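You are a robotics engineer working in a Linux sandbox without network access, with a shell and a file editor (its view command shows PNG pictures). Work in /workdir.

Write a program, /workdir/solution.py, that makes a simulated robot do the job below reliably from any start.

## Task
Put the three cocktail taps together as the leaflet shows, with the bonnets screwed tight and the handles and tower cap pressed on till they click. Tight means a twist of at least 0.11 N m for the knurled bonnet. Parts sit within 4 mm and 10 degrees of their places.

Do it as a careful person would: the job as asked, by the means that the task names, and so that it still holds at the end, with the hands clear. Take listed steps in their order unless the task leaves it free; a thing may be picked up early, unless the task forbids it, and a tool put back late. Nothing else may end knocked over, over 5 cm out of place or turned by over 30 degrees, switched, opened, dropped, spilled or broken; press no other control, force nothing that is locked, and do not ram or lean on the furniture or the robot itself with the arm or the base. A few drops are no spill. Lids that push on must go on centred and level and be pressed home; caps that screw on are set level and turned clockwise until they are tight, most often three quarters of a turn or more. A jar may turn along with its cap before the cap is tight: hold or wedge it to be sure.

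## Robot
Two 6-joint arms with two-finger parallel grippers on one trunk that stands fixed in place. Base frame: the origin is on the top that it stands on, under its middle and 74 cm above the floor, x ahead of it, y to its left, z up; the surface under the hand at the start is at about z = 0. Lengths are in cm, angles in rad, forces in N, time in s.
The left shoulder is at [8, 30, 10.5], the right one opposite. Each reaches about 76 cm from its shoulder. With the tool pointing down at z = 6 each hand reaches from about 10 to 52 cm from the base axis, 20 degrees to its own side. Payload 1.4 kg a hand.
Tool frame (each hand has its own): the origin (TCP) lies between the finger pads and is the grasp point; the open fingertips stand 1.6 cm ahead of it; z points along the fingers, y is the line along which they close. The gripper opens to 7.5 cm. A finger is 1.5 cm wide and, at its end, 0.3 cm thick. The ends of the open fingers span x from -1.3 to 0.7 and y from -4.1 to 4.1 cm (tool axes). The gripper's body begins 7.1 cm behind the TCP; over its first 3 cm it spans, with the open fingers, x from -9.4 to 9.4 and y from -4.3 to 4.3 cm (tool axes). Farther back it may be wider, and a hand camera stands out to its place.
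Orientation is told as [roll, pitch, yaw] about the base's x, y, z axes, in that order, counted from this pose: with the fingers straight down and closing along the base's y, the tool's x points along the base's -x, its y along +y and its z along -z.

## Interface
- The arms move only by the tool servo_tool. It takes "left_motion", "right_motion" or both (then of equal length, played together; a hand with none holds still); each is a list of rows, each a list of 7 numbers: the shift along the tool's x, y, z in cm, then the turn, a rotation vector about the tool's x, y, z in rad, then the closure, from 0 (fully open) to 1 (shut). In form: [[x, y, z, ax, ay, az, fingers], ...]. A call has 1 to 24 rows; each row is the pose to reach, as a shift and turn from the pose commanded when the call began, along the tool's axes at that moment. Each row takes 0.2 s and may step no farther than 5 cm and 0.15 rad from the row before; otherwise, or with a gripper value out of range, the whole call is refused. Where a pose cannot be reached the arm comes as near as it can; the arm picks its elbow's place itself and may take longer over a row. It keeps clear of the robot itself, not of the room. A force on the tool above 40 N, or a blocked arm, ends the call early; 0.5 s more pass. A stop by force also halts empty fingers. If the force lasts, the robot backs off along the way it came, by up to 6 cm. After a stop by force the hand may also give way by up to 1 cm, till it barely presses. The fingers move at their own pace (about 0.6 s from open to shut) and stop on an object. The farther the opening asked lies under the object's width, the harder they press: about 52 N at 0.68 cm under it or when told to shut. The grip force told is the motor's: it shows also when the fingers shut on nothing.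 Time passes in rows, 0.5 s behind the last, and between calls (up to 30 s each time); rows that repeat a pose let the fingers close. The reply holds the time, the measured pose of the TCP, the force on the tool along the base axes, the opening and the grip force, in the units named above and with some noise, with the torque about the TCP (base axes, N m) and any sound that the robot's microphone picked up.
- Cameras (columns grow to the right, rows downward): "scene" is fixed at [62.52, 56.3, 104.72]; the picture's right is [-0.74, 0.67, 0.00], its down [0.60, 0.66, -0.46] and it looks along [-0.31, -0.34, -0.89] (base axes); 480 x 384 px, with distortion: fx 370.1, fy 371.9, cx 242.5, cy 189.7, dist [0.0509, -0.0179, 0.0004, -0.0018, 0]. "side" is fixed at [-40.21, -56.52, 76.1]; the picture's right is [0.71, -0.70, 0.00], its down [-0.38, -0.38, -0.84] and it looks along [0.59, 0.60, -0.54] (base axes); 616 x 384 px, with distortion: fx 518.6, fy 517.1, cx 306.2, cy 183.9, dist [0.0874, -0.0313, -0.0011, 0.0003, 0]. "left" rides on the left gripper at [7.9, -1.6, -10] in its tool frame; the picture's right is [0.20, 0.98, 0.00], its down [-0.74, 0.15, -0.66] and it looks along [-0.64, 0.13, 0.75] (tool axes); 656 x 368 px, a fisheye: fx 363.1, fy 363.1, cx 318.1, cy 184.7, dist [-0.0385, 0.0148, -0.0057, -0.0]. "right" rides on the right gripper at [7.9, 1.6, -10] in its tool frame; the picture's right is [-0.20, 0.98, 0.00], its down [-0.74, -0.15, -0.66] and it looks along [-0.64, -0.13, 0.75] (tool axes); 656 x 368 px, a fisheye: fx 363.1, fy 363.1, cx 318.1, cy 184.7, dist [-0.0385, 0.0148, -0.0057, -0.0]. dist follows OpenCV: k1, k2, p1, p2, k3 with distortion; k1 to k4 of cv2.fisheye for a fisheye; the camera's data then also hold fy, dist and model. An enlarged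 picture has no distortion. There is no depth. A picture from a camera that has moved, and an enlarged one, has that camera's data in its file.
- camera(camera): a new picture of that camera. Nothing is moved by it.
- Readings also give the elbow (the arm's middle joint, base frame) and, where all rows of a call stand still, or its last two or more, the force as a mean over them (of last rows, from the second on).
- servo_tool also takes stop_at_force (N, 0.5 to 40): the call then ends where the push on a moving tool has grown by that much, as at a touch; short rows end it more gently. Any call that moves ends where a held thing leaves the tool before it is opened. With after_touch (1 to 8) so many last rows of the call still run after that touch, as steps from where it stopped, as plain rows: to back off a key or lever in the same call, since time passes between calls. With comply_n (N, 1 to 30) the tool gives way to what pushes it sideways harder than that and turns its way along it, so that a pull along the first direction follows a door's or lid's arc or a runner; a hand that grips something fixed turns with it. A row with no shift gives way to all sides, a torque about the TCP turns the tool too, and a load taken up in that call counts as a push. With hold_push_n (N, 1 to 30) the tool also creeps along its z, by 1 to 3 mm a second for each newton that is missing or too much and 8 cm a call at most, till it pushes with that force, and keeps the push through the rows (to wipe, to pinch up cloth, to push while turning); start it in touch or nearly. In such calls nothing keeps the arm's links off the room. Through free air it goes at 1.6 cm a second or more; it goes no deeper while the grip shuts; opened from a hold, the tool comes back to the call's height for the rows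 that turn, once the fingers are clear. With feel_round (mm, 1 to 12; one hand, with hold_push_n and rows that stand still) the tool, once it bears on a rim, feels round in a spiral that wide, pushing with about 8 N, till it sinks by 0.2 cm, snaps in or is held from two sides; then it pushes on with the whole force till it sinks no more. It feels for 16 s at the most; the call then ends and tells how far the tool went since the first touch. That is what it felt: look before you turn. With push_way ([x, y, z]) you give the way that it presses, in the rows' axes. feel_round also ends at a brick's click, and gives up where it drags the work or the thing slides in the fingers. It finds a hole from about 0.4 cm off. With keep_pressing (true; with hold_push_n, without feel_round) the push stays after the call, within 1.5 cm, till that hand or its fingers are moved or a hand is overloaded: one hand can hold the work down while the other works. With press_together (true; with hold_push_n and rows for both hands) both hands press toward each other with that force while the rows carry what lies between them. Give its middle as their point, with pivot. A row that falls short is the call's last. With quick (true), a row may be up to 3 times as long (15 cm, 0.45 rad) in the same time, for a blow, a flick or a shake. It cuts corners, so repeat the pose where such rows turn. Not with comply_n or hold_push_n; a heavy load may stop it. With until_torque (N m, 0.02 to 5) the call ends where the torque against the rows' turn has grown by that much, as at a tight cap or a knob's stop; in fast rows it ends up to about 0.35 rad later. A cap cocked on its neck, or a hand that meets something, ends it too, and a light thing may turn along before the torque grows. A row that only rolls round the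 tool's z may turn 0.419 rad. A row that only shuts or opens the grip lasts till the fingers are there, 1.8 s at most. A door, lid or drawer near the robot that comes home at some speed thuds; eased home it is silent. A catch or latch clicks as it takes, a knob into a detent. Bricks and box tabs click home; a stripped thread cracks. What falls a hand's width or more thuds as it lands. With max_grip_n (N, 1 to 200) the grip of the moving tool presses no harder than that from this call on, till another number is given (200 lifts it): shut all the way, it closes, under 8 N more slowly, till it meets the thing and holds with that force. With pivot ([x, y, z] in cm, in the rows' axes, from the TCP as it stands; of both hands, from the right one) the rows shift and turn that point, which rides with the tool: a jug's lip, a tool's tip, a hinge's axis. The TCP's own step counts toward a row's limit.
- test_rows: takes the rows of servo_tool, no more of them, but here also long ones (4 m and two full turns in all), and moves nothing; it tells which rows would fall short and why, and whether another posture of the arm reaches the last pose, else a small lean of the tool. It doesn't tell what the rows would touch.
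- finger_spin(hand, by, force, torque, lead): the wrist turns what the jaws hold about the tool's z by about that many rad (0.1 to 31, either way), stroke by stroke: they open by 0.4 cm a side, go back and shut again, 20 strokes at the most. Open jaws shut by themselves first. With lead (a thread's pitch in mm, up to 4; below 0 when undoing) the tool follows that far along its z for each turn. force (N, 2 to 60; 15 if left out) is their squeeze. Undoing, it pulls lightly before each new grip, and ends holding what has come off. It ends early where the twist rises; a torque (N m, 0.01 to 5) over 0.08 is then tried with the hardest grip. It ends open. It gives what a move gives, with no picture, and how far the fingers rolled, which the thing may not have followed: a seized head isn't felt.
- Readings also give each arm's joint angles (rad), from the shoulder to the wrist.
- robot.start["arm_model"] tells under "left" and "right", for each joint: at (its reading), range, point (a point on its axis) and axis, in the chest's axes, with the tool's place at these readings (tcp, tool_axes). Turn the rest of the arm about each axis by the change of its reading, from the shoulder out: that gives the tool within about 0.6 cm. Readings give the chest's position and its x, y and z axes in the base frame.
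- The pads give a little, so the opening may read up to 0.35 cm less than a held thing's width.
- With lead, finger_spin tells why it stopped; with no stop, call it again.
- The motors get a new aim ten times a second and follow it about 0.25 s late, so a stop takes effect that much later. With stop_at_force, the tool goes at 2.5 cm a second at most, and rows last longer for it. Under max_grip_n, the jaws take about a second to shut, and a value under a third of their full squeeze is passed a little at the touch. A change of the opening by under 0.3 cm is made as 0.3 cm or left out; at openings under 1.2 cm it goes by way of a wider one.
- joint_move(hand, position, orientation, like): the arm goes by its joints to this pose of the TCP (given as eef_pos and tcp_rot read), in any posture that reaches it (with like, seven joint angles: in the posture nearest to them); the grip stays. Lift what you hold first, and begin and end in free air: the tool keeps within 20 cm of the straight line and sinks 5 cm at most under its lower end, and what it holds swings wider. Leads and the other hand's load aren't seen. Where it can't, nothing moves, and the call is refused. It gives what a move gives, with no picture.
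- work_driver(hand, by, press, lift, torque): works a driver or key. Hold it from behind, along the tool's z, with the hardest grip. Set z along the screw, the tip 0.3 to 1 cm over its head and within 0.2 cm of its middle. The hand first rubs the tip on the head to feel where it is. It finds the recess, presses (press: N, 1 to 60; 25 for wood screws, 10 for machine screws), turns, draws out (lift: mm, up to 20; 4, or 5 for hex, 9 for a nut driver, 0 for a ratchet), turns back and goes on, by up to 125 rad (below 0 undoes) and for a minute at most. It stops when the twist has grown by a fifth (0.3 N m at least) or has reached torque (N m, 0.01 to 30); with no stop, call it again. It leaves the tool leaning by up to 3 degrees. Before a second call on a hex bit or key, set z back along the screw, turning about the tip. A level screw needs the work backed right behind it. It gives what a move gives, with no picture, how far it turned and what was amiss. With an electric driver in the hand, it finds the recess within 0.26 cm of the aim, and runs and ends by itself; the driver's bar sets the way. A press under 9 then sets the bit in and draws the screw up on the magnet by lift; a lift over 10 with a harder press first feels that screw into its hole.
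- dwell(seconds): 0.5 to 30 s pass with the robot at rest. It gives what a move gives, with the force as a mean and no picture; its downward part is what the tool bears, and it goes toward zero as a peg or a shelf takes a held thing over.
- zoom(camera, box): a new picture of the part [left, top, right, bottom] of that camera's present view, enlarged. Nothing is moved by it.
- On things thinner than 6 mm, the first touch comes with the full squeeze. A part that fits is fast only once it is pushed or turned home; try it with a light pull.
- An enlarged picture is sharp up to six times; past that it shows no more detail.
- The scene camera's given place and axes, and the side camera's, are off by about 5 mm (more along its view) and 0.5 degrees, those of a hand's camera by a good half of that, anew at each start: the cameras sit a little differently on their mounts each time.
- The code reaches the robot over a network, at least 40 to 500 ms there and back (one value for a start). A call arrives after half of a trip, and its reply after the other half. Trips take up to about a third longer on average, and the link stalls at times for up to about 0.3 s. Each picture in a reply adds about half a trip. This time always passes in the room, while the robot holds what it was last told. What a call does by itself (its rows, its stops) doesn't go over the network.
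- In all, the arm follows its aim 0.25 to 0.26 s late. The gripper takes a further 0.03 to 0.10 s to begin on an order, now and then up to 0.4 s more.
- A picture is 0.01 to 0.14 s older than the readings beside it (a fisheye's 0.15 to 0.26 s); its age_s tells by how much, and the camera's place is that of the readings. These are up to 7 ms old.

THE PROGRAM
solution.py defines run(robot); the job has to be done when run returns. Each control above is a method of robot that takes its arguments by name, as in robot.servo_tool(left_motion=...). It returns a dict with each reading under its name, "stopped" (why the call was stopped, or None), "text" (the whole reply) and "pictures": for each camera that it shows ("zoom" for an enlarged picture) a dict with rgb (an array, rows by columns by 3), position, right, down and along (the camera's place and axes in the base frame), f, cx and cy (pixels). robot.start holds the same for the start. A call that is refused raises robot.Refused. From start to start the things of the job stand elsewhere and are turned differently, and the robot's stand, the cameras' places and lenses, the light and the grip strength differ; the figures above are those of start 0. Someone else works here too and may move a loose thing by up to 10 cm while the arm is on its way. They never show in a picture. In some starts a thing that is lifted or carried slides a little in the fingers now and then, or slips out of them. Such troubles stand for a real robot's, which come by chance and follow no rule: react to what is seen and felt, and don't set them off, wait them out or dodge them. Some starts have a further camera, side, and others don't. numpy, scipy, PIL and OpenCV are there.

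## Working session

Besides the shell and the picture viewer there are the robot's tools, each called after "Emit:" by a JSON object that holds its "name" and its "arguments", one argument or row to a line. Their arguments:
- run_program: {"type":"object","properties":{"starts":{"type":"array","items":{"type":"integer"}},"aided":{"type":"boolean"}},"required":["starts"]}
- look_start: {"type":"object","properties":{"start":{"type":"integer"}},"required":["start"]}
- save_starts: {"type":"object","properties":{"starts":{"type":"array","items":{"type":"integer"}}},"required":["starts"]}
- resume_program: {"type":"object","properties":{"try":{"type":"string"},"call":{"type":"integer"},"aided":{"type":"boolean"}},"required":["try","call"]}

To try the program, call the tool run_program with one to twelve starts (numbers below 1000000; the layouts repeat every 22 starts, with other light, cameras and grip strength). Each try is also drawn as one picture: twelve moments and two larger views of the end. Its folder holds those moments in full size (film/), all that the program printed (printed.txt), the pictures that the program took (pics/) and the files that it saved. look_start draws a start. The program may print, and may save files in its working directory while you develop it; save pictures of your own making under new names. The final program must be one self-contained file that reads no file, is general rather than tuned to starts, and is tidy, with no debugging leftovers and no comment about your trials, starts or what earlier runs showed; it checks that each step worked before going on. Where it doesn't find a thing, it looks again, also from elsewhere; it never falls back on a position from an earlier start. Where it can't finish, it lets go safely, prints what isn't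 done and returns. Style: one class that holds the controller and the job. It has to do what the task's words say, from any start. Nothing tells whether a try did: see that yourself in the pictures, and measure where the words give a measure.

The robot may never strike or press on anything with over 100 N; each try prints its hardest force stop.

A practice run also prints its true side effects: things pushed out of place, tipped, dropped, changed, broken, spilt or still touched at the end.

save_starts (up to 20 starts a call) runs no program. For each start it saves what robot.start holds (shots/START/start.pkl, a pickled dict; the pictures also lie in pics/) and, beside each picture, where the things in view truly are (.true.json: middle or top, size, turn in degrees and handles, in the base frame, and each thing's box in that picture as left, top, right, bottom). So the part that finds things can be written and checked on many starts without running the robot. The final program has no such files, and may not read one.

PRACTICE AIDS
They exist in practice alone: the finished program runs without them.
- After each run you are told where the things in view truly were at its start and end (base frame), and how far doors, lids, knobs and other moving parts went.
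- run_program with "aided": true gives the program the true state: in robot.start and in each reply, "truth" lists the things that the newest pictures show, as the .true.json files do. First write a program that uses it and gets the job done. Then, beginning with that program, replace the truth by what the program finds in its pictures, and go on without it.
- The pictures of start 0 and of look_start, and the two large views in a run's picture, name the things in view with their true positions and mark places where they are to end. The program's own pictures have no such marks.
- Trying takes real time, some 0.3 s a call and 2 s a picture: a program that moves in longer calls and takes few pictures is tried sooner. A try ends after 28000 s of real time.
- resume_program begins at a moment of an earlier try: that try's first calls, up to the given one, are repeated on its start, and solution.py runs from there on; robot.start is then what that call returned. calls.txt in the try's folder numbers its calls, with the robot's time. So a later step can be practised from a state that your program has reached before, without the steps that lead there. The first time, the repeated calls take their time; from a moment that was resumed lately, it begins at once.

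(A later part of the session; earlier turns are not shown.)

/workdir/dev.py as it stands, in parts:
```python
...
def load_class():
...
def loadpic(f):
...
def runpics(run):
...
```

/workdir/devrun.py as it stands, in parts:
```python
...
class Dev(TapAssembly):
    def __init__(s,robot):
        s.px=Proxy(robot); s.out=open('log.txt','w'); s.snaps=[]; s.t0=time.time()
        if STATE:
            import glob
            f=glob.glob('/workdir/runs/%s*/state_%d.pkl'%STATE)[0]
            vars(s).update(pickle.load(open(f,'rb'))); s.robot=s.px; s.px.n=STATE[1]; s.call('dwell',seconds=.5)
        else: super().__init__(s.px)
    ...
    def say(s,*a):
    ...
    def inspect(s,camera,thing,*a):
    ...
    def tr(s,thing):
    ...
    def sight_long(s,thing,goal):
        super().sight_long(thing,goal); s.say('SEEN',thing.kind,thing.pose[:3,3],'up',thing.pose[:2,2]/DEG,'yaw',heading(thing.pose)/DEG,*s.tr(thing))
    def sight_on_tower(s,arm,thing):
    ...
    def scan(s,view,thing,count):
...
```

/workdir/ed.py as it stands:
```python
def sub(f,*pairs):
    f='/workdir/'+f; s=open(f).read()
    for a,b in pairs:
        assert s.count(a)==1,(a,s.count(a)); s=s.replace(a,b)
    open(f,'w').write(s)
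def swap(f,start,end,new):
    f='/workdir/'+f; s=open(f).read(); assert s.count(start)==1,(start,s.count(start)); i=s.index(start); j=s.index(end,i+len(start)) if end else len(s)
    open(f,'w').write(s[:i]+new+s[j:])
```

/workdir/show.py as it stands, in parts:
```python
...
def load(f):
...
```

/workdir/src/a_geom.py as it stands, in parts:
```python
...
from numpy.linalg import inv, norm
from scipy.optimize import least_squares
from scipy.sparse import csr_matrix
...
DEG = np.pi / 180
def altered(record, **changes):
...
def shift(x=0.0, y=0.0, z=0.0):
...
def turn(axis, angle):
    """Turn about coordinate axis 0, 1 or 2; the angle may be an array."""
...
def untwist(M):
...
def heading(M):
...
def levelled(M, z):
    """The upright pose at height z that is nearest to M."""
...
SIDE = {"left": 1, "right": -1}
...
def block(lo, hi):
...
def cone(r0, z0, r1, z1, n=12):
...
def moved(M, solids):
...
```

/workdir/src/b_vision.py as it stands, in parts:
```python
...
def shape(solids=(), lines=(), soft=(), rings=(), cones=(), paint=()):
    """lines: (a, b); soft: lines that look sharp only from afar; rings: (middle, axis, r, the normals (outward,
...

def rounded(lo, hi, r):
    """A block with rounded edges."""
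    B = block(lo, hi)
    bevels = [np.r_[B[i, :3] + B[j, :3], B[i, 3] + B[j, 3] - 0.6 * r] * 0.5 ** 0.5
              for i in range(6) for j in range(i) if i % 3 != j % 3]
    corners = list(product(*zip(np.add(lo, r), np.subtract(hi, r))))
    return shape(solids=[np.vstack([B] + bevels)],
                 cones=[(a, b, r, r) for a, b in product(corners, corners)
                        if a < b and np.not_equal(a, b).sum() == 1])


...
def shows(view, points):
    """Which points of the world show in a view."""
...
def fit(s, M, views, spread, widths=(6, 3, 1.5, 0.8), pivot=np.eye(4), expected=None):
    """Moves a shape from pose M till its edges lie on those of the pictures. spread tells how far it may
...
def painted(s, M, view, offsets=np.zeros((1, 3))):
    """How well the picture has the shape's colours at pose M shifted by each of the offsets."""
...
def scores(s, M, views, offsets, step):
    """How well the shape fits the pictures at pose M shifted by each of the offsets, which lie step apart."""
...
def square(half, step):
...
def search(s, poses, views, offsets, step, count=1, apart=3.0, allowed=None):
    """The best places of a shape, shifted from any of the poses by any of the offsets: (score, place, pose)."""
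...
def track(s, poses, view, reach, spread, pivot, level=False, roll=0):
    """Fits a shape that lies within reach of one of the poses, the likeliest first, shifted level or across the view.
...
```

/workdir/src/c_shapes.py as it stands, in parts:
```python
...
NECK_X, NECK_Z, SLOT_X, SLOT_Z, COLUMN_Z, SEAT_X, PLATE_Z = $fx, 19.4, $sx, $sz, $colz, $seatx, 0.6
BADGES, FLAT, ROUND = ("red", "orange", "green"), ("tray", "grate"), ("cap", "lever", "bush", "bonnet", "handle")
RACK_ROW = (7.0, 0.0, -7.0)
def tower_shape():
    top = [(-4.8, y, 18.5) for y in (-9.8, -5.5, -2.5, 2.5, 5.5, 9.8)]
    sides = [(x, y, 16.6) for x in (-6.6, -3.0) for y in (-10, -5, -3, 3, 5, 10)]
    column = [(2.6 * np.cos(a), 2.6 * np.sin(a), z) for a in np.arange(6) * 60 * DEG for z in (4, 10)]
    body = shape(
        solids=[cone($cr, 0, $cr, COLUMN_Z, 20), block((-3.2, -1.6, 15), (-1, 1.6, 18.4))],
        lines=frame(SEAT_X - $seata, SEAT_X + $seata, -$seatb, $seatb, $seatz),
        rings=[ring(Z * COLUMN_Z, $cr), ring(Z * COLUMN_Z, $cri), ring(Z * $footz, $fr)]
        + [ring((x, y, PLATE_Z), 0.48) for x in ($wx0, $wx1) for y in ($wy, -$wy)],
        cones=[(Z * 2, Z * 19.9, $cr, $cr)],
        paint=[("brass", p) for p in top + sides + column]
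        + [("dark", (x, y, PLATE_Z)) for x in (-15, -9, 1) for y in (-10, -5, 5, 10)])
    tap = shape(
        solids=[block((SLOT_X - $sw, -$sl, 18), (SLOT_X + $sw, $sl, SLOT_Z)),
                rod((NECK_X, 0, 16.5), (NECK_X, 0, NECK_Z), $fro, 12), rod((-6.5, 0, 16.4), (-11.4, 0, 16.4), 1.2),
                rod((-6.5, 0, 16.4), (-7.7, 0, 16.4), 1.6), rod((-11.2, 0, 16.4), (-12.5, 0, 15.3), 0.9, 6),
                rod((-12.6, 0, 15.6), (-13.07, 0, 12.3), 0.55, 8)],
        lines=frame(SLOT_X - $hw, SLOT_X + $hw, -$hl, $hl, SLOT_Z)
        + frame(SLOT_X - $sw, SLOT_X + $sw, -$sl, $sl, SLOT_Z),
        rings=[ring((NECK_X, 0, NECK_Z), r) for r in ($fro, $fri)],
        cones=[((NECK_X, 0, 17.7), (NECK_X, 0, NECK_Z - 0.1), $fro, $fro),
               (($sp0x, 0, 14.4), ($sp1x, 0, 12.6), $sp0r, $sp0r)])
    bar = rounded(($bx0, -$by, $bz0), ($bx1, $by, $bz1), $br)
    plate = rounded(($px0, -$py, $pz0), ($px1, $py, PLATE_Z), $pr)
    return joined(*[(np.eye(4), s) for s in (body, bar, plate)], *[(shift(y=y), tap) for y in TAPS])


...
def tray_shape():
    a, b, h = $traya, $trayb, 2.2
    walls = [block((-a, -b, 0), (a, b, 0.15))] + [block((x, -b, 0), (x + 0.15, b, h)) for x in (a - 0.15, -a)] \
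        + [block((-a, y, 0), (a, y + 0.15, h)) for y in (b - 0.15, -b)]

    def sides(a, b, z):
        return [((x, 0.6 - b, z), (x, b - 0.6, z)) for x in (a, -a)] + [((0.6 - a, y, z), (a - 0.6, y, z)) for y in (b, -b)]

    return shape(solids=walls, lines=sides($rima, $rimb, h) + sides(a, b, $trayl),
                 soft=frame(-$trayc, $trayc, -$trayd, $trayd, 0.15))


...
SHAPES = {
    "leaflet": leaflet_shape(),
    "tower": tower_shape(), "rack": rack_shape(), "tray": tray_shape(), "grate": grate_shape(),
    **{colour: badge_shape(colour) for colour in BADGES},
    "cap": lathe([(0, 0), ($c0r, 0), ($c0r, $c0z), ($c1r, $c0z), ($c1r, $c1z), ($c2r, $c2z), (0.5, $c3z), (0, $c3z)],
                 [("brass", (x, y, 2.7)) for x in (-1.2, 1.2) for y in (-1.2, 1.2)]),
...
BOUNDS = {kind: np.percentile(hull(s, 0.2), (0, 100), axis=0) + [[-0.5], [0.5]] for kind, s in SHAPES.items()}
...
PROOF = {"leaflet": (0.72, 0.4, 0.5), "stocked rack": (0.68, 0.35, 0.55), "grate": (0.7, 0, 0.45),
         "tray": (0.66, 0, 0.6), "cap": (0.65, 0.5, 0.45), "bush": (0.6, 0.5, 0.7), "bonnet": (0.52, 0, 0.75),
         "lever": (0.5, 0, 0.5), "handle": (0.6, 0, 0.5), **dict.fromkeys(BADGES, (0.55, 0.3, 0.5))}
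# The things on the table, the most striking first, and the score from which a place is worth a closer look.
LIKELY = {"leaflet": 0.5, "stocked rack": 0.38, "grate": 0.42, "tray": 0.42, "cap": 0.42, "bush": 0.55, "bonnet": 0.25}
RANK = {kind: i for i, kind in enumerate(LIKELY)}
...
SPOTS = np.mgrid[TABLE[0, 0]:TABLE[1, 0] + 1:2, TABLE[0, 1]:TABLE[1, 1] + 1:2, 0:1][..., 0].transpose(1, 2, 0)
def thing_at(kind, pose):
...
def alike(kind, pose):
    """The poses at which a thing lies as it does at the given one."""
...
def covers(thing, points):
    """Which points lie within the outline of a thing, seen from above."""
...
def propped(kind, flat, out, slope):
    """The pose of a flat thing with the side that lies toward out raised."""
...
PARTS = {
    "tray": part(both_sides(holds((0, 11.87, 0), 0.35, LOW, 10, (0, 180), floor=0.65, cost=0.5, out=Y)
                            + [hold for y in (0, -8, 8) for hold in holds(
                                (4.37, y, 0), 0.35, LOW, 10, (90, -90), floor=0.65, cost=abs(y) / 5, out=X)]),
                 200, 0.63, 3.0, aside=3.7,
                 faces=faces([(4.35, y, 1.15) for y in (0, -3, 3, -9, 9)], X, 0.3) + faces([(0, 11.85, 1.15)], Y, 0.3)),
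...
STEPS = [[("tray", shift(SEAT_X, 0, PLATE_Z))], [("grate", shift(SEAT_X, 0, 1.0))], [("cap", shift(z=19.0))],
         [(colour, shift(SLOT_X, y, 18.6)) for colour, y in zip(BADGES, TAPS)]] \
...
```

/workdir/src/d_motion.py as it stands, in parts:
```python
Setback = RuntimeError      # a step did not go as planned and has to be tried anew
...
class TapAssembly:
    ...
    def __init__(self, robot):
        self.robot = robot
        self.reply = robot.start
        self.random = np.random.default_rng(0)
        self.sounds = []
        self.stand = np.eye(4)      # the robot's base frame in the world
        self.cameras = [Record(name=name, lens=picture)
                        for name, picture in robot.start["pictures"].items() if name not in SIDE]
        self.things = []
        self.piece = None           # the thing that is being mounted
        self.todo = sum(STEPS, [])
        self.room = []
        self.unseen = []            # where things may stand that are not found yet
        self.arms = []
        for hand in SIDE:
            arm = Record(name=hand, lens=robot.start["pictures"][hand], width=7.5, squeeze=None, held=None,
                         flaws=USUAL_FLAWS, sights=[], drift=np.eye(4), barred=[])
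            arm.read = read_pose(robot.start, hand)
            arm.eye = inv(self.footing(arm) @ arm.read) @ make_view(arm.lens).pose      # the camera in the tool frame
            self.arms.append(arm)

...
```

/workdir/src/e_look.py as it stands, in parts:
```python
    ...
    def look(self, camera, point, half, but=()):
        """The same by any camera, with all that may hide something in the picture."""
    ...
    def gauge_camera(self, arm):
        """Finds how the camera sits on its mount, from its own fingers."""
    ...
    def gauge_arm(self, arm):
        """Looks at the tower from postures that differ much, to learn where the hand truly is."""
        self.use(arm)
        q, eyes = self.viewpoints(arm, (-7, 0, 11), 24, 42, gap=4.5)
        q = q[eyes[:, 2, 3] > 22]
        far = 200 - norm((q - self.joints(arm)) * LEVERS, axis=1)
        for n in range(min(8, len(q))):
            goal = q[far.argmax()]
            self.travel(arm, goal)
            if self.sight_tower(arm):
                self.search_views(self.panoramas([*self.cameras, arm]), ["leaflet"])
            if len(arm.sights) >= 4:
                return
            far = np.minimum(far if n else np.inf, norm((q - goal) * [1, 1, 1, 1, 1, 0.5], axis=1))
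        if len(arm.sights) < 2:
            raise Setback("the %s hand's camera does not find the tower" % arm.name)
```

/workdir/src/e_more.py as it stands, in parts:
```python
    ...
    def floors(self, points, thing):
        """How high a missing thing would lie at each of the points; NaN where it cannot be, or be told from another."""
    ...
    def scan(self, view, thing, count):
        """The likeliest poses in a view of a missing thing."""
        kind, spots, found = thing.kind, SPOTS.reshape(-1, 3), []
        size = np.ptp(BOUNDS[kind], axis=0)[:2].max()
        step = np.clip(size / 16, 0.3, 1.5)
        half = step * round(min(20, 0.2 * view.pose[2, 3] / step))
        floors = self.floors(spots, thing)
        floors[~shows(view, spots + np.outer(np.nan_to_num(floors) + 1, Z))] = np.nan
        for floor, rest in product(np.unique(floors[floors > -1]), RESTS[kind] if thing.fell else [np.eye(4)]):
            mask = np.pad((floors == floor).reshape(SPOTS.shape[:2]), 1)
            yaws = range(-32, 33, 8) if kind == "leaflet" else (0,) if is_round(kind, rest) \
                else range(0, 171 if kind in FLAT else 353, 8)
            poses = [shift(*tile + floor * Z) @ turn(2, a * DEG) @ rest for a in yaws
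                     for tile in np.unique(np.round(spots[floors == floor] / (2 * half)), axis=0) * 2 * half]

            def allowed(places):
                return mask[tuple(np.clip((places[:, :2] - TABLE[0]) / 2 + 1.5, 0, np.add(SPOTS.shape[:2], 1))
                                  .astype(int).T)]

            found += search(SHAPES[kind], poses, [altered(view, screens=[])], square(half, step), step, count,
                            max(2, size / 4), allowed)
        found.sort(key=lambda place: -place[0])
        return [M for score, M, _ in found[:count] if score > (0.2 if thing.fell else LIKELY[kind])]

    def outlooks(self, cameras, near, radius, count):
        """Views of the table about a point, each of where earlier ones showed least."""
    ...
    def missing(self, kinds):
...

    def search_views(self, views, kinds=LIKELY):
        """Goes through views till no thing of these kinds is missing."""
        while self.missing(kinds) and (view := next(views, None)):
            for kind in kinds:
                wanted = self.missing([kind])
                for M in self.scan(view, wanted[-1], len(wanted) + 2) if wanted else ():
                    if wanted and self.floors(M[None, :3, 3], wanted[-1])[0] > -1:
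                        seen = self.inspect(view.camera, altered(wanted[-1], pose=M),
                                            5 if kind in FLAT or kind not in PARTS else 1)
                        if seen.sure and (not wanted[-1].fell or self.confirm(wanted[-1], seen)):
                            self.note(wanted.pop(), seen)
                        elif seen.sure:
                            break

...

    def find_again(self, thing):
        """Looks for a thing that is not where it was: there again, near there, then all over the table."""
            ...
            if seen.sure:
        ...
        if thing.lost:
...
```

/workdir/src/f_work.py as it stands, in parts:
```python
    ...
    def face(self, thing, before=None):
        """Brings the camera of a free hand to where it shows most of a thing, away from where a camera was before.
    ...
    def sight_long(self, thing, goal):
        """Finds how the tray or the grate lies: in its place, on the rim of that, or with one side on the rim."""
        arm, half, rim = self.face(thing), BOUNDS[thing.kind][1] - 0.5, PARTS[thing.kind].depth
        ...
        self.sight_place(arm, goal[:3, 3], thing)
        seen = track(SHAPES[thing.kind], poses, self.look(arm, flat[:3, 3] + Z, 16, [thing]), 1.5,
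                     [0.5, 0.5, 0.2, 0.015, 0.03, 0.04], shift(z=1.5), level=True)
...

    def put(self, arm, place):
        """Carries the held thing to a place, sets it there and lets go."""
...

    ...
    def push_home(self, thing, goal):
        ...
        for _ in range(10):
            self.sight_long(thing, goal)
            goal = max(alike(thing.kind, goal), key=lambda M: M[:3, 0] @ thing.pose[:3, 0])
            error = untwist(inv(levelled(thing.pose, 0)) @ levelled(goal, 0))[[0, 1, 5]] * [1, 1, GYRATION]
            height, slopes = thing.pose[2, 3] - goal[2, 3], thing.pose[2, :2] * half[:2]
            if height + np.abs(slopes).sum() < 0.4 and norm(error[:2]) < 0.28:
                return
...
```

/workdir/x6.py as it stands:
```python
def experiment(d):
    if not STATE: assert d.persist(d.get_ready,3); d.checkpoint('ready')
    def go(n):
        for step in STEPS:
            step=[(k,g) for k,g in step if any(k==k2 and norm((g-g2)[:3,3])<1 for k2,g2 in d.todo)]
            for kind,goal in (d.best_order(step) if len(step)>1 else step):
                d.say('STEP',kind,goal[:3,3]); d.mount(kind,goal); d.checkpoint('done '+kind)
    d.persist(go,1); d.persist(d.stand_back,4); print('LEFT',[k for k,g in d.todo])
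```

View /workdir/view/a.png

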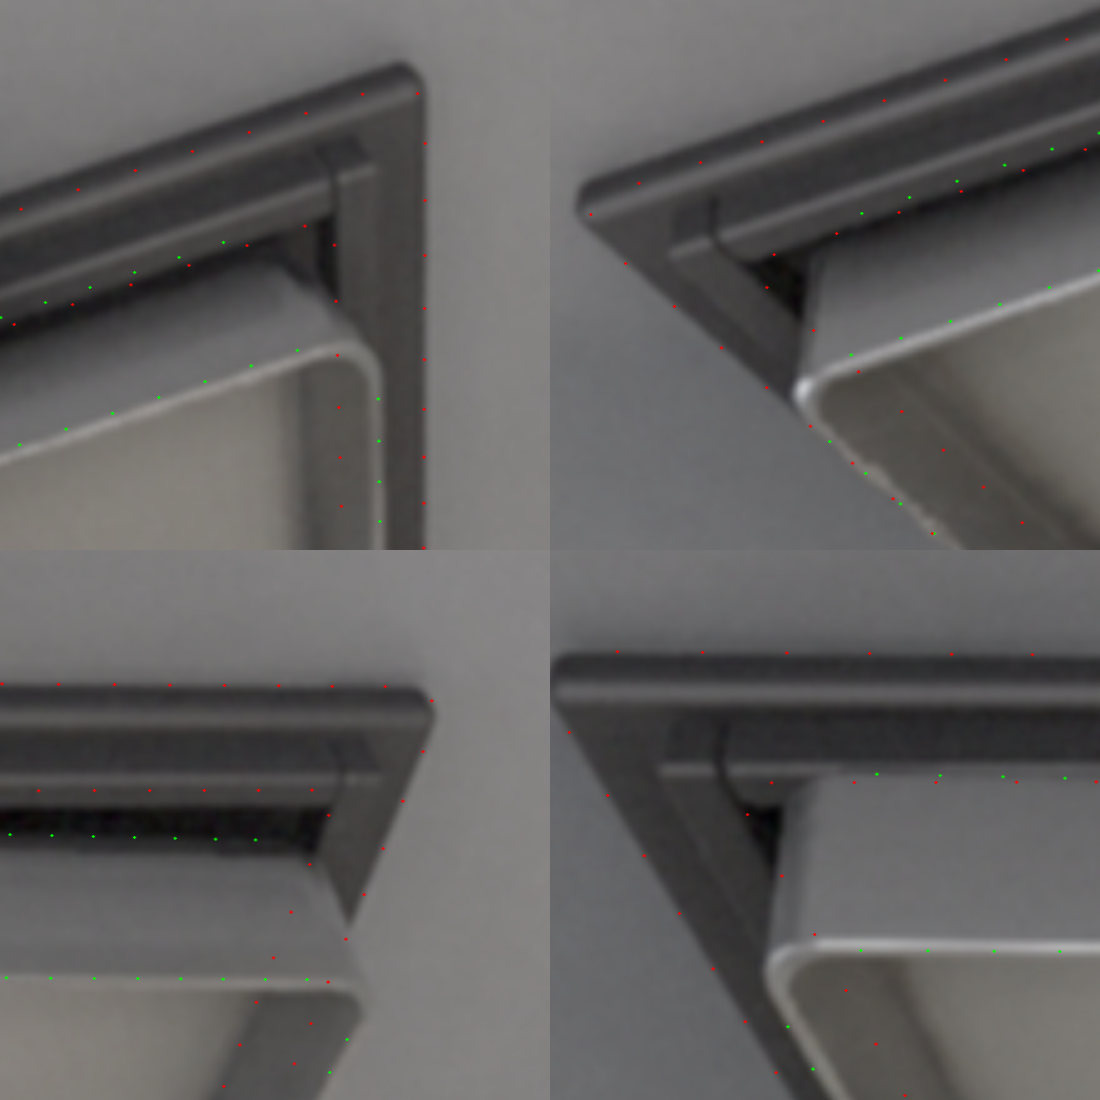

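```bash
cd /workdir && cat > sl1.py <<'E'
from dev import *
S=pickle.load(open('sl.pkl','rb'))
a,b=4.68,12.19
RIM=moved(shift(SEAT_X),[block((x,-b-.4,.6),(x+.4,b+.4,1.23)) for x in (a,-a-.4)]+[block((-a,y,.6),(a,y+.4,1.23)) for y in (b,-b-.4)])
def run(o,rim,mode):
    kind=o['kind']; goal=shift(SEAT_X,0,.6 if kind=='tray' else 1.0)
    v=loadpic(o['f']); v.pose=o['C']; v.screens=o['screens']+(RIM if rim else [])
    half,rimh=BOUNDS[kind][1]-.5,PARTS[kind].depth; flat=o['M0']; goal=max(alike(kind,goal),key=lambda M:M[:3,0]@flat[:3,0])
    poses=[flat]+[shift(z=rimh)@flat@turn(2,a*DEG) for a in range(-12,13,3)]
    for out,a in product((X,-X,Y,-Y),(-3,0,3)):
        span=2*abs(out@half)-max((flat[:3,3]-goal[:3,3])@flat[:3,:3]@out,0); poses.append(propped(kind,flat@turn(2,a*DEG),out,rimh/span))
    seen=track(SHAPES[kind],poses,v,1.5,[.5,.5,.2,.015,.03,.04],shift(z=1.5),level=True)
    home=fit(SHAPES[kind],goal,[v],[.1,.1,.01,.001,.001,.01],(3,2,1.2,.9),shift(z=1.5))
    return seen,home,goal
for i,o in enumerate(S):
    if o['kind']!=sys.argv[1] or abs(o['c'][0]-SEAT_X)>2: continue
    seen,home,goal=run(o,True,0); e=untwist(inv(goal)@seen.pose); h=untwist(inv(goal)@home.pose)
    print(i,o['t']['foot_top_z'],o['t']['tilt'],'free',e[:3].round(1),(e[3:]/DEG).round(1),round(seen.match,2),seen.count,'home',h[:2].round(2),round(home.match,2),home.count)
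E
OMP_NUM_THREADS=1 python3 sl1.py tray | sed 's/  */ /g' > a.txt & OMP_NUM_THREADS=1 python3 sl1.py grate | sed 's/  */ /g' > b.txt; wait; cat a.txt b.txt
```

```text
2 [0.6, 3.5] 4 free [ 0.9 -0.9 0.1] [-0.1 6.1 0.1] 0.73 332 home [-0.12 0.15] 0.5 231
3 [0.6, 3.5] 4 free [0.5 1.6 1. ] [ 0.2 -0.2 0.5] 0.78 302 home [-0.15 -0.1 ] 0.52 214
7 [1.3, 3.5] 0 free [0.7 0.1 0.7] [0. 1.1 8.8] 0.84 294 home [0.18 0. ] 0.35 210
11 [1.3, 3.5] 0 free [1.2 1.2 0.6] [ 0.4 1.8 14. ] 0.64 280 home [ 0.12 -0.21] 0.41 206
14 [0.6, 2.8] 0 free [0.2 0.3 0.3] [-0.1 0.1 -0.1] 0.85 199 home [-0. 0.12] 0.83 199
19 [0.6, 2.8] 0 free [0. 0. 0.] [-0.3 -2.1 0.2] 0.84 314 home [-0.08 0.02] 0.84 311
23 [0.6, 2.8] 0 free [-0.1 0. -0. ] [-0.5 0.9 0.4] 0.85 190 home [-0.08 -0.02] 0.84 190
29 [0.6, 2.8] 0 free [0.1 0.1 0.1] [-0.4 -1.4 0.2] 0.85 275 home [-0.16 0.02] 0.81 275
34 [0.6, 2.8] 0 free [-0.1 -0.1 0. ] [-0.6 0.4 0.5] 0.86 275 home [-0.09 -0.13] 0.85 275
42 [0.6, 2.8] 0 free [ 0.1 -0. 0.1] [ 0.3 -1.3 -0.2] 0.85 279 home [-0.04 0.04] 0.82 279
47 [0.6, 2.8] 0 free [-0. 0.1 0. ] [ 0. 0.2 -0. ] 0.87 249 home [-0.06 0.11] 0.86 249
52 [0.6, 2.8] 0 free [0.1 0.7 0.5] [-0.4 -2.2 0.2] 0.85 293 home [-0.27 0.17] 0.85 288
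53 [0.6, 2.8] 0 free [-0. 0. 0.1] [ 0.2 -0.2 -0.1] 0.86 275 home [-0.06 0.05] 0.86 275
54 [0.6, 2.8] 0 free [0.3 0.1 0.1] [ 0.2 5.8 -0.2] 0.85 201 home [-0.16 0.04] 0.84 276
55 [0.6, 2.8] 0 free [ 0. 0.1 -0. ] [ 0.1 -0.8 -0. ] 0.86 278 home [-0.03 0.09] 0.86 278
60 [0.6, 2.8] 0 free [0.2 0.1 0.1] [-0.6 1.1 -0.4] 0.85 247 home [0.31 0.02] 0.85 247
65 [0.6, 2.8] 0 free [-0.3 -0.5 0.4] [0.2 1.3 0.1] 0.85 269 home [ 0.09 -0.15] 0.84 266
66 [0.6, 2.8] 0 free [-0.3 0.4 0.5] [-0.3 1.3 -0.2] 0.86 254 home [0.05 0.03] 0.85 252
71 [0.6, 3.5] 4 free [-0.1 0.1 0.3] [-0.2 4.3 -2. ] 0.85 280 home [-0.11 0.04] 0.56 202
72 [0.6, 2.8] 0 free [-0.2 0.3 0.4] [0.1 1.1 0.1] 0.86 279 home [0.09 0.08] 0.85 277
73 [0.6, 2.8] 0 free [-0. 0. -0.] [0.2 1. 0.1] 0.85 283 home [0.02 0.02] 0.82 283
74 [0.6, 2.8] 0 free [-0.2 0.3 0.4] [0.3 1.3 0.2] 0.85 290 home [ 0.07 -0.01] 0.82 287
75 [0.6, 2.8] 0 free [ 0.5 -1.4 -0.4] [-0.4 -0.9 -0.3] 0.83 210 home [ 0.06 -0.13] 0.76 288
76 [0.6, 2.8] 0 free [-0. -0. 0.] [ 0.1 -5.5 0. ] 0.83 200 home [ 0.3 -0.06] 0.8 273
77 [0.6, 2.8] 0 free [ 0. -0.2 -0. ] [-0.2 -0.3 -0.1] 0.86 196 home [-0.04 -0.2 ] 0.85 196
78 [0.6, 2.8] 0 free [-0.1 -0.1 0. ] [-0.4 -0.1 -0.2] 0.85 195 home [-0.03 -0.14] 0.84 195
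79 [0.6, 2.8] 0 free [-0.4 0.5 0.3] [-0.3 -0.2 -0.1] 0.86 207 home [-0.07 0.23] 0.86 205
80 [0.6, 2.8] 0 free [-0.1 0.3 0. ] [0. 0.2 0.3] 0.86 194 home [-0.04 0.24] 0.86 208
81 [0.6, 2.8] 0 free [-0.2 0.1 0.3] [-0.1 0.1 -0.1] 0.86 198 home [0.02 0.01] 0.84 196
86 [0.6, 2.8] 0 free [-0. 0. -0.] [-0.3 0. -0.2] 0.87 206 home [-0.04 -0. ] 0.86 206
92 [0.6, 2.8] 0 free [ 0.2 -0.2 0.3] [ 0.5 -2. -0.4] 0.84 280 home [-0.1 -0.07] 0.81 275
93 [0.6, 2.8] 0 free [-0.1 -0.2 -0.1] [0. 0.9 0.1] 0.87 198 home [-0.03 -0.14] 0.84 200
94 [0.6, 2.8] 0 free [ 0. -0.2 -0. ] [-0. -1. 0.1] 0.86 292 home [-0.04 -0.16] 0.84 291
15 [1.0, 6.3] 5 free [-0.4 3.7 1. ] [5.1 0.4 1. ] 0.77 1227 home [-0.01 -0.07] 0.48 1154
16 [1.0, 4.2] 0 free [-1. 0. -0.] [ 0.1 -3.9 -0.1] 0.64 1163 home [0.06 0.03] 0.73 1078
20 [1.0, 6.3] 5 free [-0. 4.2 1.1] [ 5.2 -0.4 0.1] 0.73 1205 home [0.02 0.29] 0.42 1172
21 [1.0, 4.2] 0 free [0. 0.1 0.2] [ 1.2 -7.2 -0.2] 0.54 1149 home [0.08 0.1 ] 0.7 1137
24 [1.0, 6.3] 5 free [-0.3 3.6 1. ] [ 5.3 -1.1 0.4] 0.74 1176 home [-0.03 -0.2 ] 0.49 1128
25 [1.0, 4.2] 0 free [-0.2 0. 0.2] [-0.3 0.1 0.7] 0.73 1196 home [0.01 0.11] 0.7 1188
30 [1.0, 6.3] 5 free [0.2 3.4 1.1] [ 5.2 -0.1 -0.3] 0.79 1167 home [-0.06 -0.06] 0.55 1080
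31 [1.0, 4.2] 0 free [ 0.2 -0.1 -0. ] [0.5 1.7 0.2] 0.81 1117 home [-0.04 -0.07] 0.79 1121
35 [2.8, 6.0] 0 free [-0.7 3.8 1.8] [-0.2 0.2 1.2] 0.78 1262 home [ 0.07 -0.05] 0.32 1116
36 [2.8, 6.0] 0 free [-0.3 3.7 1.8] [ 0. 0.2 -0.5] 0.79 1265 home [ 0.11 -0.17] 0.39 1081
37 [1.0, 6.3] 5 free [-0.3 3.8 1.1] [5.1 0.2 0.1] 0.79 1209 home [ 0.06 -0.06] 0.47 1091
38 [1.0, 4.2] 0 free [-0.5 -0. 0.1] [ 0.1 1.3 -0. ] 0.76 1166 home [ 0.06 -0.02] 0.74 1170
39 [1.0, 4.2] 0 free [0. 0.1 0. ] [ 0.1 -0.9 0.8] 0.75 1144 home [0.12 0.1 ] 0.74 1107
43 [1.0, 6.3] 5 free [-0.3 3.4 1.1] [ 5.4 0.3 -0.1] 0.75 1255 home [ 0.04 -0.03] 0.46 1106
44 [1.0, 4.2] 0 free [-0.1 0.1 0.1] [ 0.3 -1.2 -0.4] 0.74 1135 home [-0. 0.07] 0.73 1132
48 [1.0, 6.3] 5 free [-0.2 3.6 1.1] [5. 0.1 0.7] 0.79 1182 home [0.15 0.27] 0.46 1090
49 [1.0, 4.2] 0 free [-0.2 0.1 0.1] [-0.1 0.1 0.6] 0.79 1126 home [0.09 0.07] 0.76 1117
56 [1.0, 6.3] 5 free [0.2 3.4 1.1] [ 5.2 0. -0.1] 0.8 1265 home [-0.15 0.17] 0.6 1097
57 [1.0, 4.2] 0 free [ 0.1 -0. 0.1] [-0.4 1.5 -0.3] 0.8 1133 home [-0.06 -0.06] 0.79 1136
61 [1.0, 6.3] 5 free [ 0.2 -3.6 1.1] [-5.4 -0.2 0.2] 0.77 1231 home [-0.21 0.22] 0.58 1143
62 [1.0, 4.2] 0 free [0.3 0.1 0. ] [-0. 0.2 0.2] 0.8 1090 home [0.34 0.07] 0.8 1090
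67 [2.8, 6.0] 0 free [ 0.6 -3.8 1.8] [ 0.1 -0.3 0. ] 0.74 1157 home [-0.09 -0.07] 0.37 1032
68 [1.0, 6.3] 5 free [ 0.3 -3.8 1. ] [-5.2 -0. 0.7] 0.77 1254 home [-0.03 -0.05] 0.54 1087
69 [1.0, 4.2] 0 free [0.1 0. 0.1] [ 0. -0.3 0.5] 0.79 1172 home [ 0.14 -0.01] 0.78 1173
82 [1.0, 6.3] 5 free [-0. -4.1 1.1] [-5.1 -0.6 0.1] 0.74 1212 home [ 0.07 -0.13] 0.45 1103
83 [1.0, 4.2] 0 free [-0. 0. -0.] [0.4 1. 0.3] 0.72 1123 home [0.06 0.04] 0.71 1124
87 [2.8, 6.0] 0 free [-0.1 -4.1 1.8] [ 0.3 -1.7 -1.2] 0.8 1236 home [0.11 0.23] 0.49 1046
88 [1.0, 6.4] 5 free [-0.1 -4.1 1.1] [-5.2 -1.4 -0.8] 0.8 1180 home [0.08 0.02] 0.57 1042
89 [1.0, 4.2] 0 free [-0.1 -0. -0. ] [ 0.3 -1.9 -0.4] 0.81 1179 home [ 0.09 -0.01] 0.81 1173
95 [1.0, 6.3] 5 free [0.3 3.4 1.1] [ 5.1 0.2 -0.1] 0.77 1190 home [-0.06 0.12] 0.52 1119
96 [1.0, 4.2] 0 free [0.3 0.1 0.1] [ 0.1 -0.2 0.1] 0.81 1082 home [-0.04 0.03] 0.78 1087
97 [1.0, 4.2] 0 free [0. 0. 0.1] [-0. 1.3 0.3] 0.76 1165 home [0.17 0.01] 0.74 1164
```

```bash
cd /workdir && cat > e1.py <<'E'
from ed import sub, swap
swap('src/e_more.py','    def search_views(self','    def find_again(self','''    def panoramas(self, cameras):
        return (self.look(camera, np.array([0, 0, 8.0]), 99) for camera in cameras)

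    def search_views(self, views, kinds=LIKELY, confirming=True):
        """Goes through views till no thing of these kinds is missing."""
        while self.missing(kinds) and (view := next(views, None)):
            for kind in kinds:
                wanted = self.missing([kind])
                for M in self.scan(view, wanted[-1], len(wanted) + 2) if wanted else ():
                    if wanted and self.floors(M[None, :3, 3], wanted[-1])[0] > -1:
                        seen = self.inspect(view.camera, altered(wanted[-1], pose=M), 1 if kind in ROUND else 5)
                        if seen.sure:
                            self.doubts += [(wanted[-1], wanted[-1].pose, seen)] * (kind != "leaflet")
                            self.note(wanted.pop(), seen)
            if confirming:
                self.confirm()

    def note(self, thing, seen):
        """Takes a find down. Less striking things that were thought to stand at that place are missing again."""
        thing.pose, thing.lost = seen.pose if thing.fell else levelled(seen.pose, 0), False
        thing.tumbled |= thing.fell
        for other in self.things:
            if RANK.get(other.kind, 0) > RANK.get(thing.kind, 99) and not (other.lost or other.done or thing.fell):
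                other.lost = covers(thing, other.pose[None, :3, 3])[0]

    def confirm(self):
        """Looks from elsewhere at the things that have shown only once. Those that do not show again are missing."""
        self.doubts.sort(key=lambda doubt: doubt[2].pose[1, 3])
        while self.doubts:
            thing, before, first = self.doubts[-1]
            if not thing.lost:
                reach = 1 if first.view.camera.name in SIDE else 3
                seen = self.inspect(self.face(thing, first.view.pose[:3, 3]), thing, reach, None, True)
                off = norm((seen.pose - thing.pose) @ np.r_[BOUNDS[thing.kind].mean(0), 1])
                thing.pose, thing.lost = before, True
                if seen.sure and off < reach + (1 if thing.kind in FLAT else 0.4) and self.possible(thing, seen.pose):
                    self.note(thing, seen)
                    if thing.kind == "stocked rack":
                        self.unpack(thing, (first, seen))
            self.doubts.pop()

    def possible(self, thing, pose):
        """Whether a thing seen at a pose is not another that is known, nor the rim of the tray's seat."""
        off = inv(STEPS[0][0][1]) @ pose
        return self.floors(pose[None, :3, 3], thing)[0] > -1 \\
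            and not (thing.kind == "tray" and norm(off[:2, 3]) < 2.5 and abs(off[0, 0]) > 0.99 and off[2, 3] < -0.25)

    def unpack(self, rack, sights):
        """Takes down what stands in the rack, the badges by their colours."""
        holders = [shift(0, y, 1.4) for y in RACK_ROW]
        colours = max(permutations(BADGES), key=lambda order: sum(
            painted(SHAPES[colour], seen.pose @ at, seen.view)[0] for colour, at in zip(order, holders) for seen in sights))
        rack.kind = "rack"
        for colour, at in zip(colours, holders):
            self.things += [thing_at(kind, rack.pose @ at @ shift(x, 0, z))
                            for kind, x, z in ((colour, 0, 0), ("handle", 5.2, 0), ("lever", -5.2, -0.9))]

    def survey(self):
        """Finds all things, and meanwhile learns where the hands truly are."""
        self.things += [thing_at(kind, None) for kind in (*LIKELY, "bush", "bush", "bonnet", "bonnet")]
        self.doubts, middle = [], np.array([-10.0, 0, 0])
        self.search_views(self.panoramas(self.cameras), list(LIKELY)[:4], False)
        self.search_views(self.outlooks(lambda point: self.cameras, middle, 40, 5), LIKELY, False)
        low, behind = block((-99, -99, 0), (99, 99, 10)), block((9, -99, 0), (99, 99, 28))
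        for arm in self.arms:
            self.unseen = [low] + [behind] * len(self.missing(["leaflet"]))
            self.gauge_camera(arm)
            self.gauge_arm(arm)
        self.unseen = [low] + [behind] * len(self.missing(["leaflet"]))
        self.confirm()
        self.search_views(self.outlooks(self.overhead, middle, 40, 24))
        self.unseen = [behind] * len(self.missing(["leaflet"]))

''')
sub('src/e_look.py',('[*self.cameras, arm]), ["leaflet"])','[*self.cameras, arm]), ["leaflet"], False)'))
sub('src/d_motion.py',('''        self.arms = []
''','''        self.doubts = []            # finds that have shown only once: (thing, its pose before, the sight)
        self.arms = []
'''))
sub('src/c_shapes.py',('LIKELY = {"leaflet": 0.5,','LIKELY = {"leaflet": 0.3,'),
 ('''        solids=[cone($cr, 0, $cr, COLUMN_Z, 20), block((-3.2, -1.6, 15), (-1, 1.6, 18.4))],''',
  '''        solids=[cone($cr, 0, $cr, COLUMN_Z, 20), block((-3.2, -1.6, 15), (-1, 1.6, 18.4))]
        + moved(shift(SEAT_X), walls(5.08, 12.59, 0.4, $seatz)),'''),
 ('''    walls = [block((-a, -b, 0), (a, b, 0.15))] + [block((x, -b, 0), (x + 0.15, b, h)) for x in (a - 0.15, -a)] \\
        + [block((-a, y, 0), (a, y + 0.15, h)) for y in (b - 0.15, -b)]
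''',''),
 ('''    return shape(solids=walls, lines=sides($rima, $rimb, h) + sides(a, b, $trayl),
''','''    return shape(solids=[block((-a, -b, 0), (a, b, 0.15)), *walls(a, b, 0.15, h)],
                 lines=sides($rima, $rimb, h) + sides(a, b, $trayl),
'''))
sub('src/b_vision.py',('def rounded(lo','''def walls(a, b, thickness, height):
    """The four walls of a box that reaches a and b from its middle."""
    return [block((x, -b, 0), (x + thickness, b, height)) for x in (a - thickness, -a)] \\
        + [block((-a, y, 0), (a, y + thickness, height)) for y in (b - thickness, -b)]


def rounded(lo'''))
swap('src/f_work.py','''        seen = track(SHAPES[thing.kind], poses, self.look(arm, flat''','    def put(self','''        view = self.look(arm, flat[:3, 3] + Z, 16, [thing])
        seen = track(SHAPES[thing.kind], poses, view, 1.5, [0.5, 0.5, 0.2, 0.015, 0.03, 0.04], shift(z=1.5), level=True)
        home = fit(SHAPES[thing.kind], goal, [view], [0.1, 0.1, 0.01, 0.001, 0.001, 0.01], (3, 2, 1.2, 0.9), shift(z=1.5))
        if home.match > max(PROOF[thing.kind][0] - 0.03, seen.match - 0.045):
            thing.pose = home.pose
            return True
        if seen.match < 0.6:
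            thing.lost, thing.fell, thing.placed = True, True, False
            raise Setback("the %s does not show where it was put" % thing.kind)
        thing.pose = seen.pose
        return False

''')
sub('src/f_work.py',('''        """Finds how the tray or the grate lies: in its place, on the rim of that, or with one side on the rim."""''',
 '''        """Finds how the tray or the grate lies: on the rim of its place, with one side on that, or in its place.
        Gives whether it is in its place."""'''),
 ('''            self.sight_long(thing, goal)
            goal = max(alike(thing.kind, goal), key=lambda M: M[:3, 0] @ thing.pose[:3, 0])
''','''            goal = max(alike(thing.kind, goal), key=lambda M: M[:3, 0] @ thing.pose[:3, 0])
            if self.sight_long(thing, goal):
                return
'''))
sub('devrun.py',('''        super().sight_long(thing,goal); s.say('SEEN',thing.kind,thing.pose[:3,3],'up',thing.pose[:2,2]/DEG,'yaw',heading(thing.pose)/DEG,*s.tr(thing))''',
'''        r=super().sight_long(thing,goal); s.say('SEEN',thing.kind,r,thing.pose[:3,3],'up',thing.pose[:2,2]/DEG,'yaw',heading(thing.pose)/DEG,*s.tr(thing)); return r'''),
("            vars(s).update(pickle.load(open(f,'rb')));","            s.doubts=[]; vars(s).update(pickle.load(open(f,'rb')));"))
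E
python3 e1.py && python3 build.py devrun.py x6.py && cat > t2.py <<'E'
from dev import *
T=load_class(); d=T.__new__(T); vars(d).update(pickle.load(open('runs/036_start79/state_125.pkl','rb'))); d.reply={'left_width':7.5,'right_width':7.5,'t':0}
L,P=runpics('runs/036_start79'); d.things=d.things[:2]
for n,cam in ((5,0),(13,1)):
    v=loadpic(P[n]); v.pose=d.cameras[cam].pose; dev_g=sys.modules['dev'].__dict__; dev_g['LIKELY']['leaflet']=-1
    for M in d.scan(v,d.things[1],3): print(n,M[:3,3],heading(M)/DEG,scores(SHAPES['leaflet'],M,[v],np.zeros((1,3)),1.5))
    for M in (shift(14,36),): print([(round(s,2),m[:3,3]) for s,m,_ in search(SHAPES['leaflet'],[M@turn(2,a*DEG) for a in (-8,0,8)],[v],square(9,1.5),1.5,2)])
E
OMP_NUM_THREADS=1 python3 t2.py
```

```text
2095 lines
5 [13.5 36.   0. ] 0.0 [0.649]
5 [ 7.5 48.   0. ] -32.0 [0.339]
5 [15.  58.5  0. ] -32.0 [0.27]
[(np.float64(0.65), array([14., 36.,  0.])), (np.float64(0.57), array([15.5, 39. ,  0. ]))]
13 [15.  37.5  0. ] 0.0 [0.531]
13 [ 6. 30.  0.] 0.0 [0.466]
13 [24. 45.  0.] 8.0 [0.363]
[(np.float64(0.55), array([14., 36.,  0.])), (np.float64(0.5), array([17. , 37.5,  0. ]))]
```

```bash
cd /workdir && cat > e1.py <<'E'
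from ed import sub, swap
sub('src/e_more.py',('''        floors[~shows(view, spots + np.outer(np.nan_to_num(floors) + 1, Z))] = np.nan
''','''        shown = shows(view, spots + np.outer(np.nan_to_num(floors) + 1, Z)).reshape(SPOTS.shape[:2])
        floors[~maximum_filter(shown, 1 + 2 * int(size / 9)).ravel()] = np.nan
'''))
sub('src/a_geom.py',('from scipy.optimize','from scipy.ndimage import maximum_filter\nfrom scipy.optimize'))
sub('src/c_shapes.py',('LIKELY = {"leaflet": 0.3,','LIKELY = {"leaflet": 0.4,'))
E
python3 e1.py && python3 build.py devrun.py x6.py
```

```text
2097 lines
```

Emit:
{"name": "run_program", "arguments": {
  "starts": [79,76],
  "aided": true
}}

```text
start 79: the program ran to its end; ended at 1833 s after 887 calls; force stops 0; side effects: none; picture: runs/037_start79/film.png
truly, at the start (base frame, cm): drip tray middle [23.0, 32.5, 1.1], turned -103.0 degrees; drip grate middle [36.9, 29.2, 1.6], turned -93.0 degrees; negroni badge middle [45.3, -27.9, 4.7], turned -67.0 degrees; valve lever middle [37.7, -23.6, 2.8], turned -67.0 degrees; nylon bush middle [15.2, -13.1, 0.5], turned -80.0 degrees; spritz badge middle [48.0, -34.4, 4.7], turned -67.0 degrees; valve lever middle [40.5, -30.0, 2.8], turned -67.0 degrees; nylon bush middle [22.8, -31.3, 0.5], turned -107.0 degrees; mojito badge middle [42.5, -21.5, 4.7], turned -67.0 degrees; valve lever middle [43.3, -36.4, 2.8], turned -67.0 degrees; nylon bush middle [26.5, -37.2, 0.5], turned -66.0 degrees; tower cap middle [47.0, 20.5, 1.5], turned -90.0 degrees; knurled bonnet middle [10.5, -14.5, 1.1], turned -123.0 degrees; tap handle middle [47.3, -19.5, 5.5], turned -67.0 degrees; knurled bonnet middle [16.4, -30.7, 1.1], turned -56.0 degrees; tap handle middle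 [50.0, -25.9, 5.5], turned -67.0 degrees
truly, at the end (base frame, cm): drip tray middle [27.2, 0.5, 1.7], turned -90.0 degrees; drip grate middle [27.2, 0.4, 2.6], turned -90.0 degrees; negroni badge middle [34.6, 8.3, 21.9], turned -89.0 degrees; valve lever middle [29.3, -7.3, 20.1], turned -41.0 degrees; nylon bush middle [29.3, 8.3, 19.9], turned -51.0 degrees; spritz badge middle [34.6, 0.5, 21.9], turned -89.0 degrees; valve lever middle [29.3, 0.5, 20.1], turned 21.0 degrees; nylon bush middle [29.3, -7.3, 19.9], turned -22.0 degrees; mojito badge middle [34.5, -7.3, 21.9], turned -90.0 degrees; valve lever middle [29.3, 8.3, 20.1], turned 29.0 degrees; nylon bush middle [29.3, 0.5, 19.9], turned 61.0 degrees; tower cap middle [39.3, 0.5, 20.5], turned -120.0 degrees; knurled bonnet middle [29.3, 8.3, 19.7], turned -73.0 degrees; tap handle middle [29.3, 8.3, 25.0], turned -13.0 degrees; knurled bonnet middle [29.3, -7.3, 19.7], turned 127.0 degrees; tap handle middle [29.3, -7.3, 25.0], turned -20.0 degrees
168 the fingers closed on 0.0 cm, not on 1.1 cm
180 the fingers closed on 0.0 cm, not on 1.1 cm
LEFT []
calls 887 real 1854

start 76: the program ran to its end; ended at 1282 s after 590 calls; force stops 0; side effects: none; picture: runs/037_start76/film.png
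truly, at the start (base frame, cm): drip tray middle [19.7, 12.4, 1.1], turned -113.0 degrees; drip grate middle [37.7, 22.4, 1.6], turned -84.0 degrees; negroni badge middle [41.5, -36.2, 4.7], turned -88.0 degrees; valve lever middle [36.0, -29.4, 2.8], turned -88.0 degrees; nylon bush middle [21.6, -30.7, 0.5], turned -109.0 degrees; spritz badge middle [41.8, -43.2, 4.7], turned -88.0 degrees; valve lever middle [36.3, -36.4, 2.8], turned -88.0 degrees; nylon bush middle [19.9, -38.7, 0.5], turned -65.0 degrees; mojito badge middle [41.2, -29.2, 4.7], turned -88.0 degrees; valve lever middle [36.6, -43.4, 2.8], turned -88.0 degrees; nylon bush middle [34.7, -50.6, 0.5], turned -72.0 degrees; tower cap middle [49.0, 13.7, 1.5], turned -92.0 degrees; knurled bonnet middle [13.2, -19.5, 1.1], turned -85.0 degrees; tap handle middle [46.4, -29.0, 5.5], turned -88.0 degrees; knurled bonnet middle [28.6, -37.2, 1.1], turned -114.0 degrees; tap handle middle [46.7, -36.0, 5.5], turned -88.0 degrees
truly, at the end (base frame, cm): drip tray middle [27.4, -9.5, 1.7], turned -90.0 degrees; drip grate middle [27.4, -9.6, 2.6], turned -90.0 degrees; negroni badge middle [34.5, -1.7, 21.9], turned -89.0 degrees; valve lever middle [36.0, -29.4, 2.8], turned -88.0 degrees; nylon bush middle [21.6, -30.7, 0.5], turned -109.0 degrees; spritz badge middle [34.5, -9.5, 21.9], turned -87.0 degrees; valve lever middle [36.3, -36.4, 2.8], turned -88.0 degrees; nylon bush middle [19.9, -38.7, 0.5], turned -65.0 degrees; mojito badge middle [34.5, -17.3, 21.9], turned -88.0 degrees; valve lever middle [29.3, -1.7, 20.1], turned -15.0 degrees; nylon bush middle [29.3, -1.7, 19.9], turned 73.0 degrees; tower cap middle [39.3, -9.5, 20.5], turned -112.0 degrees; knurled bonnet middle [13.2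, -19.5, 1.1], turned -85.0 degrees; tap handle middle [46.4, -29.0, 5.5], turned -88.0 degrees; knurled bonnet middle [29.3, -1.7, 19.7], turned -24.0 degrees; tap handle middle [46.7, -36.0, 5.5], turned -88.0 degrees
429 the handle slipped out of the fingers
588 no arm can carry the handle to its place
588 no arm can carry the handle to its place
588 no arm can carry the handle to its place
588 no arm can carry the handle to its place
588 no arm can carry the handle to its place
588 no arm can carry the handle to its place
588 no arm can carry the handle to its place
588 no arm can carry the handle to its place
588 no arm can carry the handle to its place
588 no arm can carry the handle to its place
588 no arm can carry the handle to its place
588 the handle could not be mounted
LEFT ['handle', 'lever', 'lever', 'bush', 'bush', 'bonnet', 'bonnet', 'handle', 'handle']
calls 590 real 1301
```

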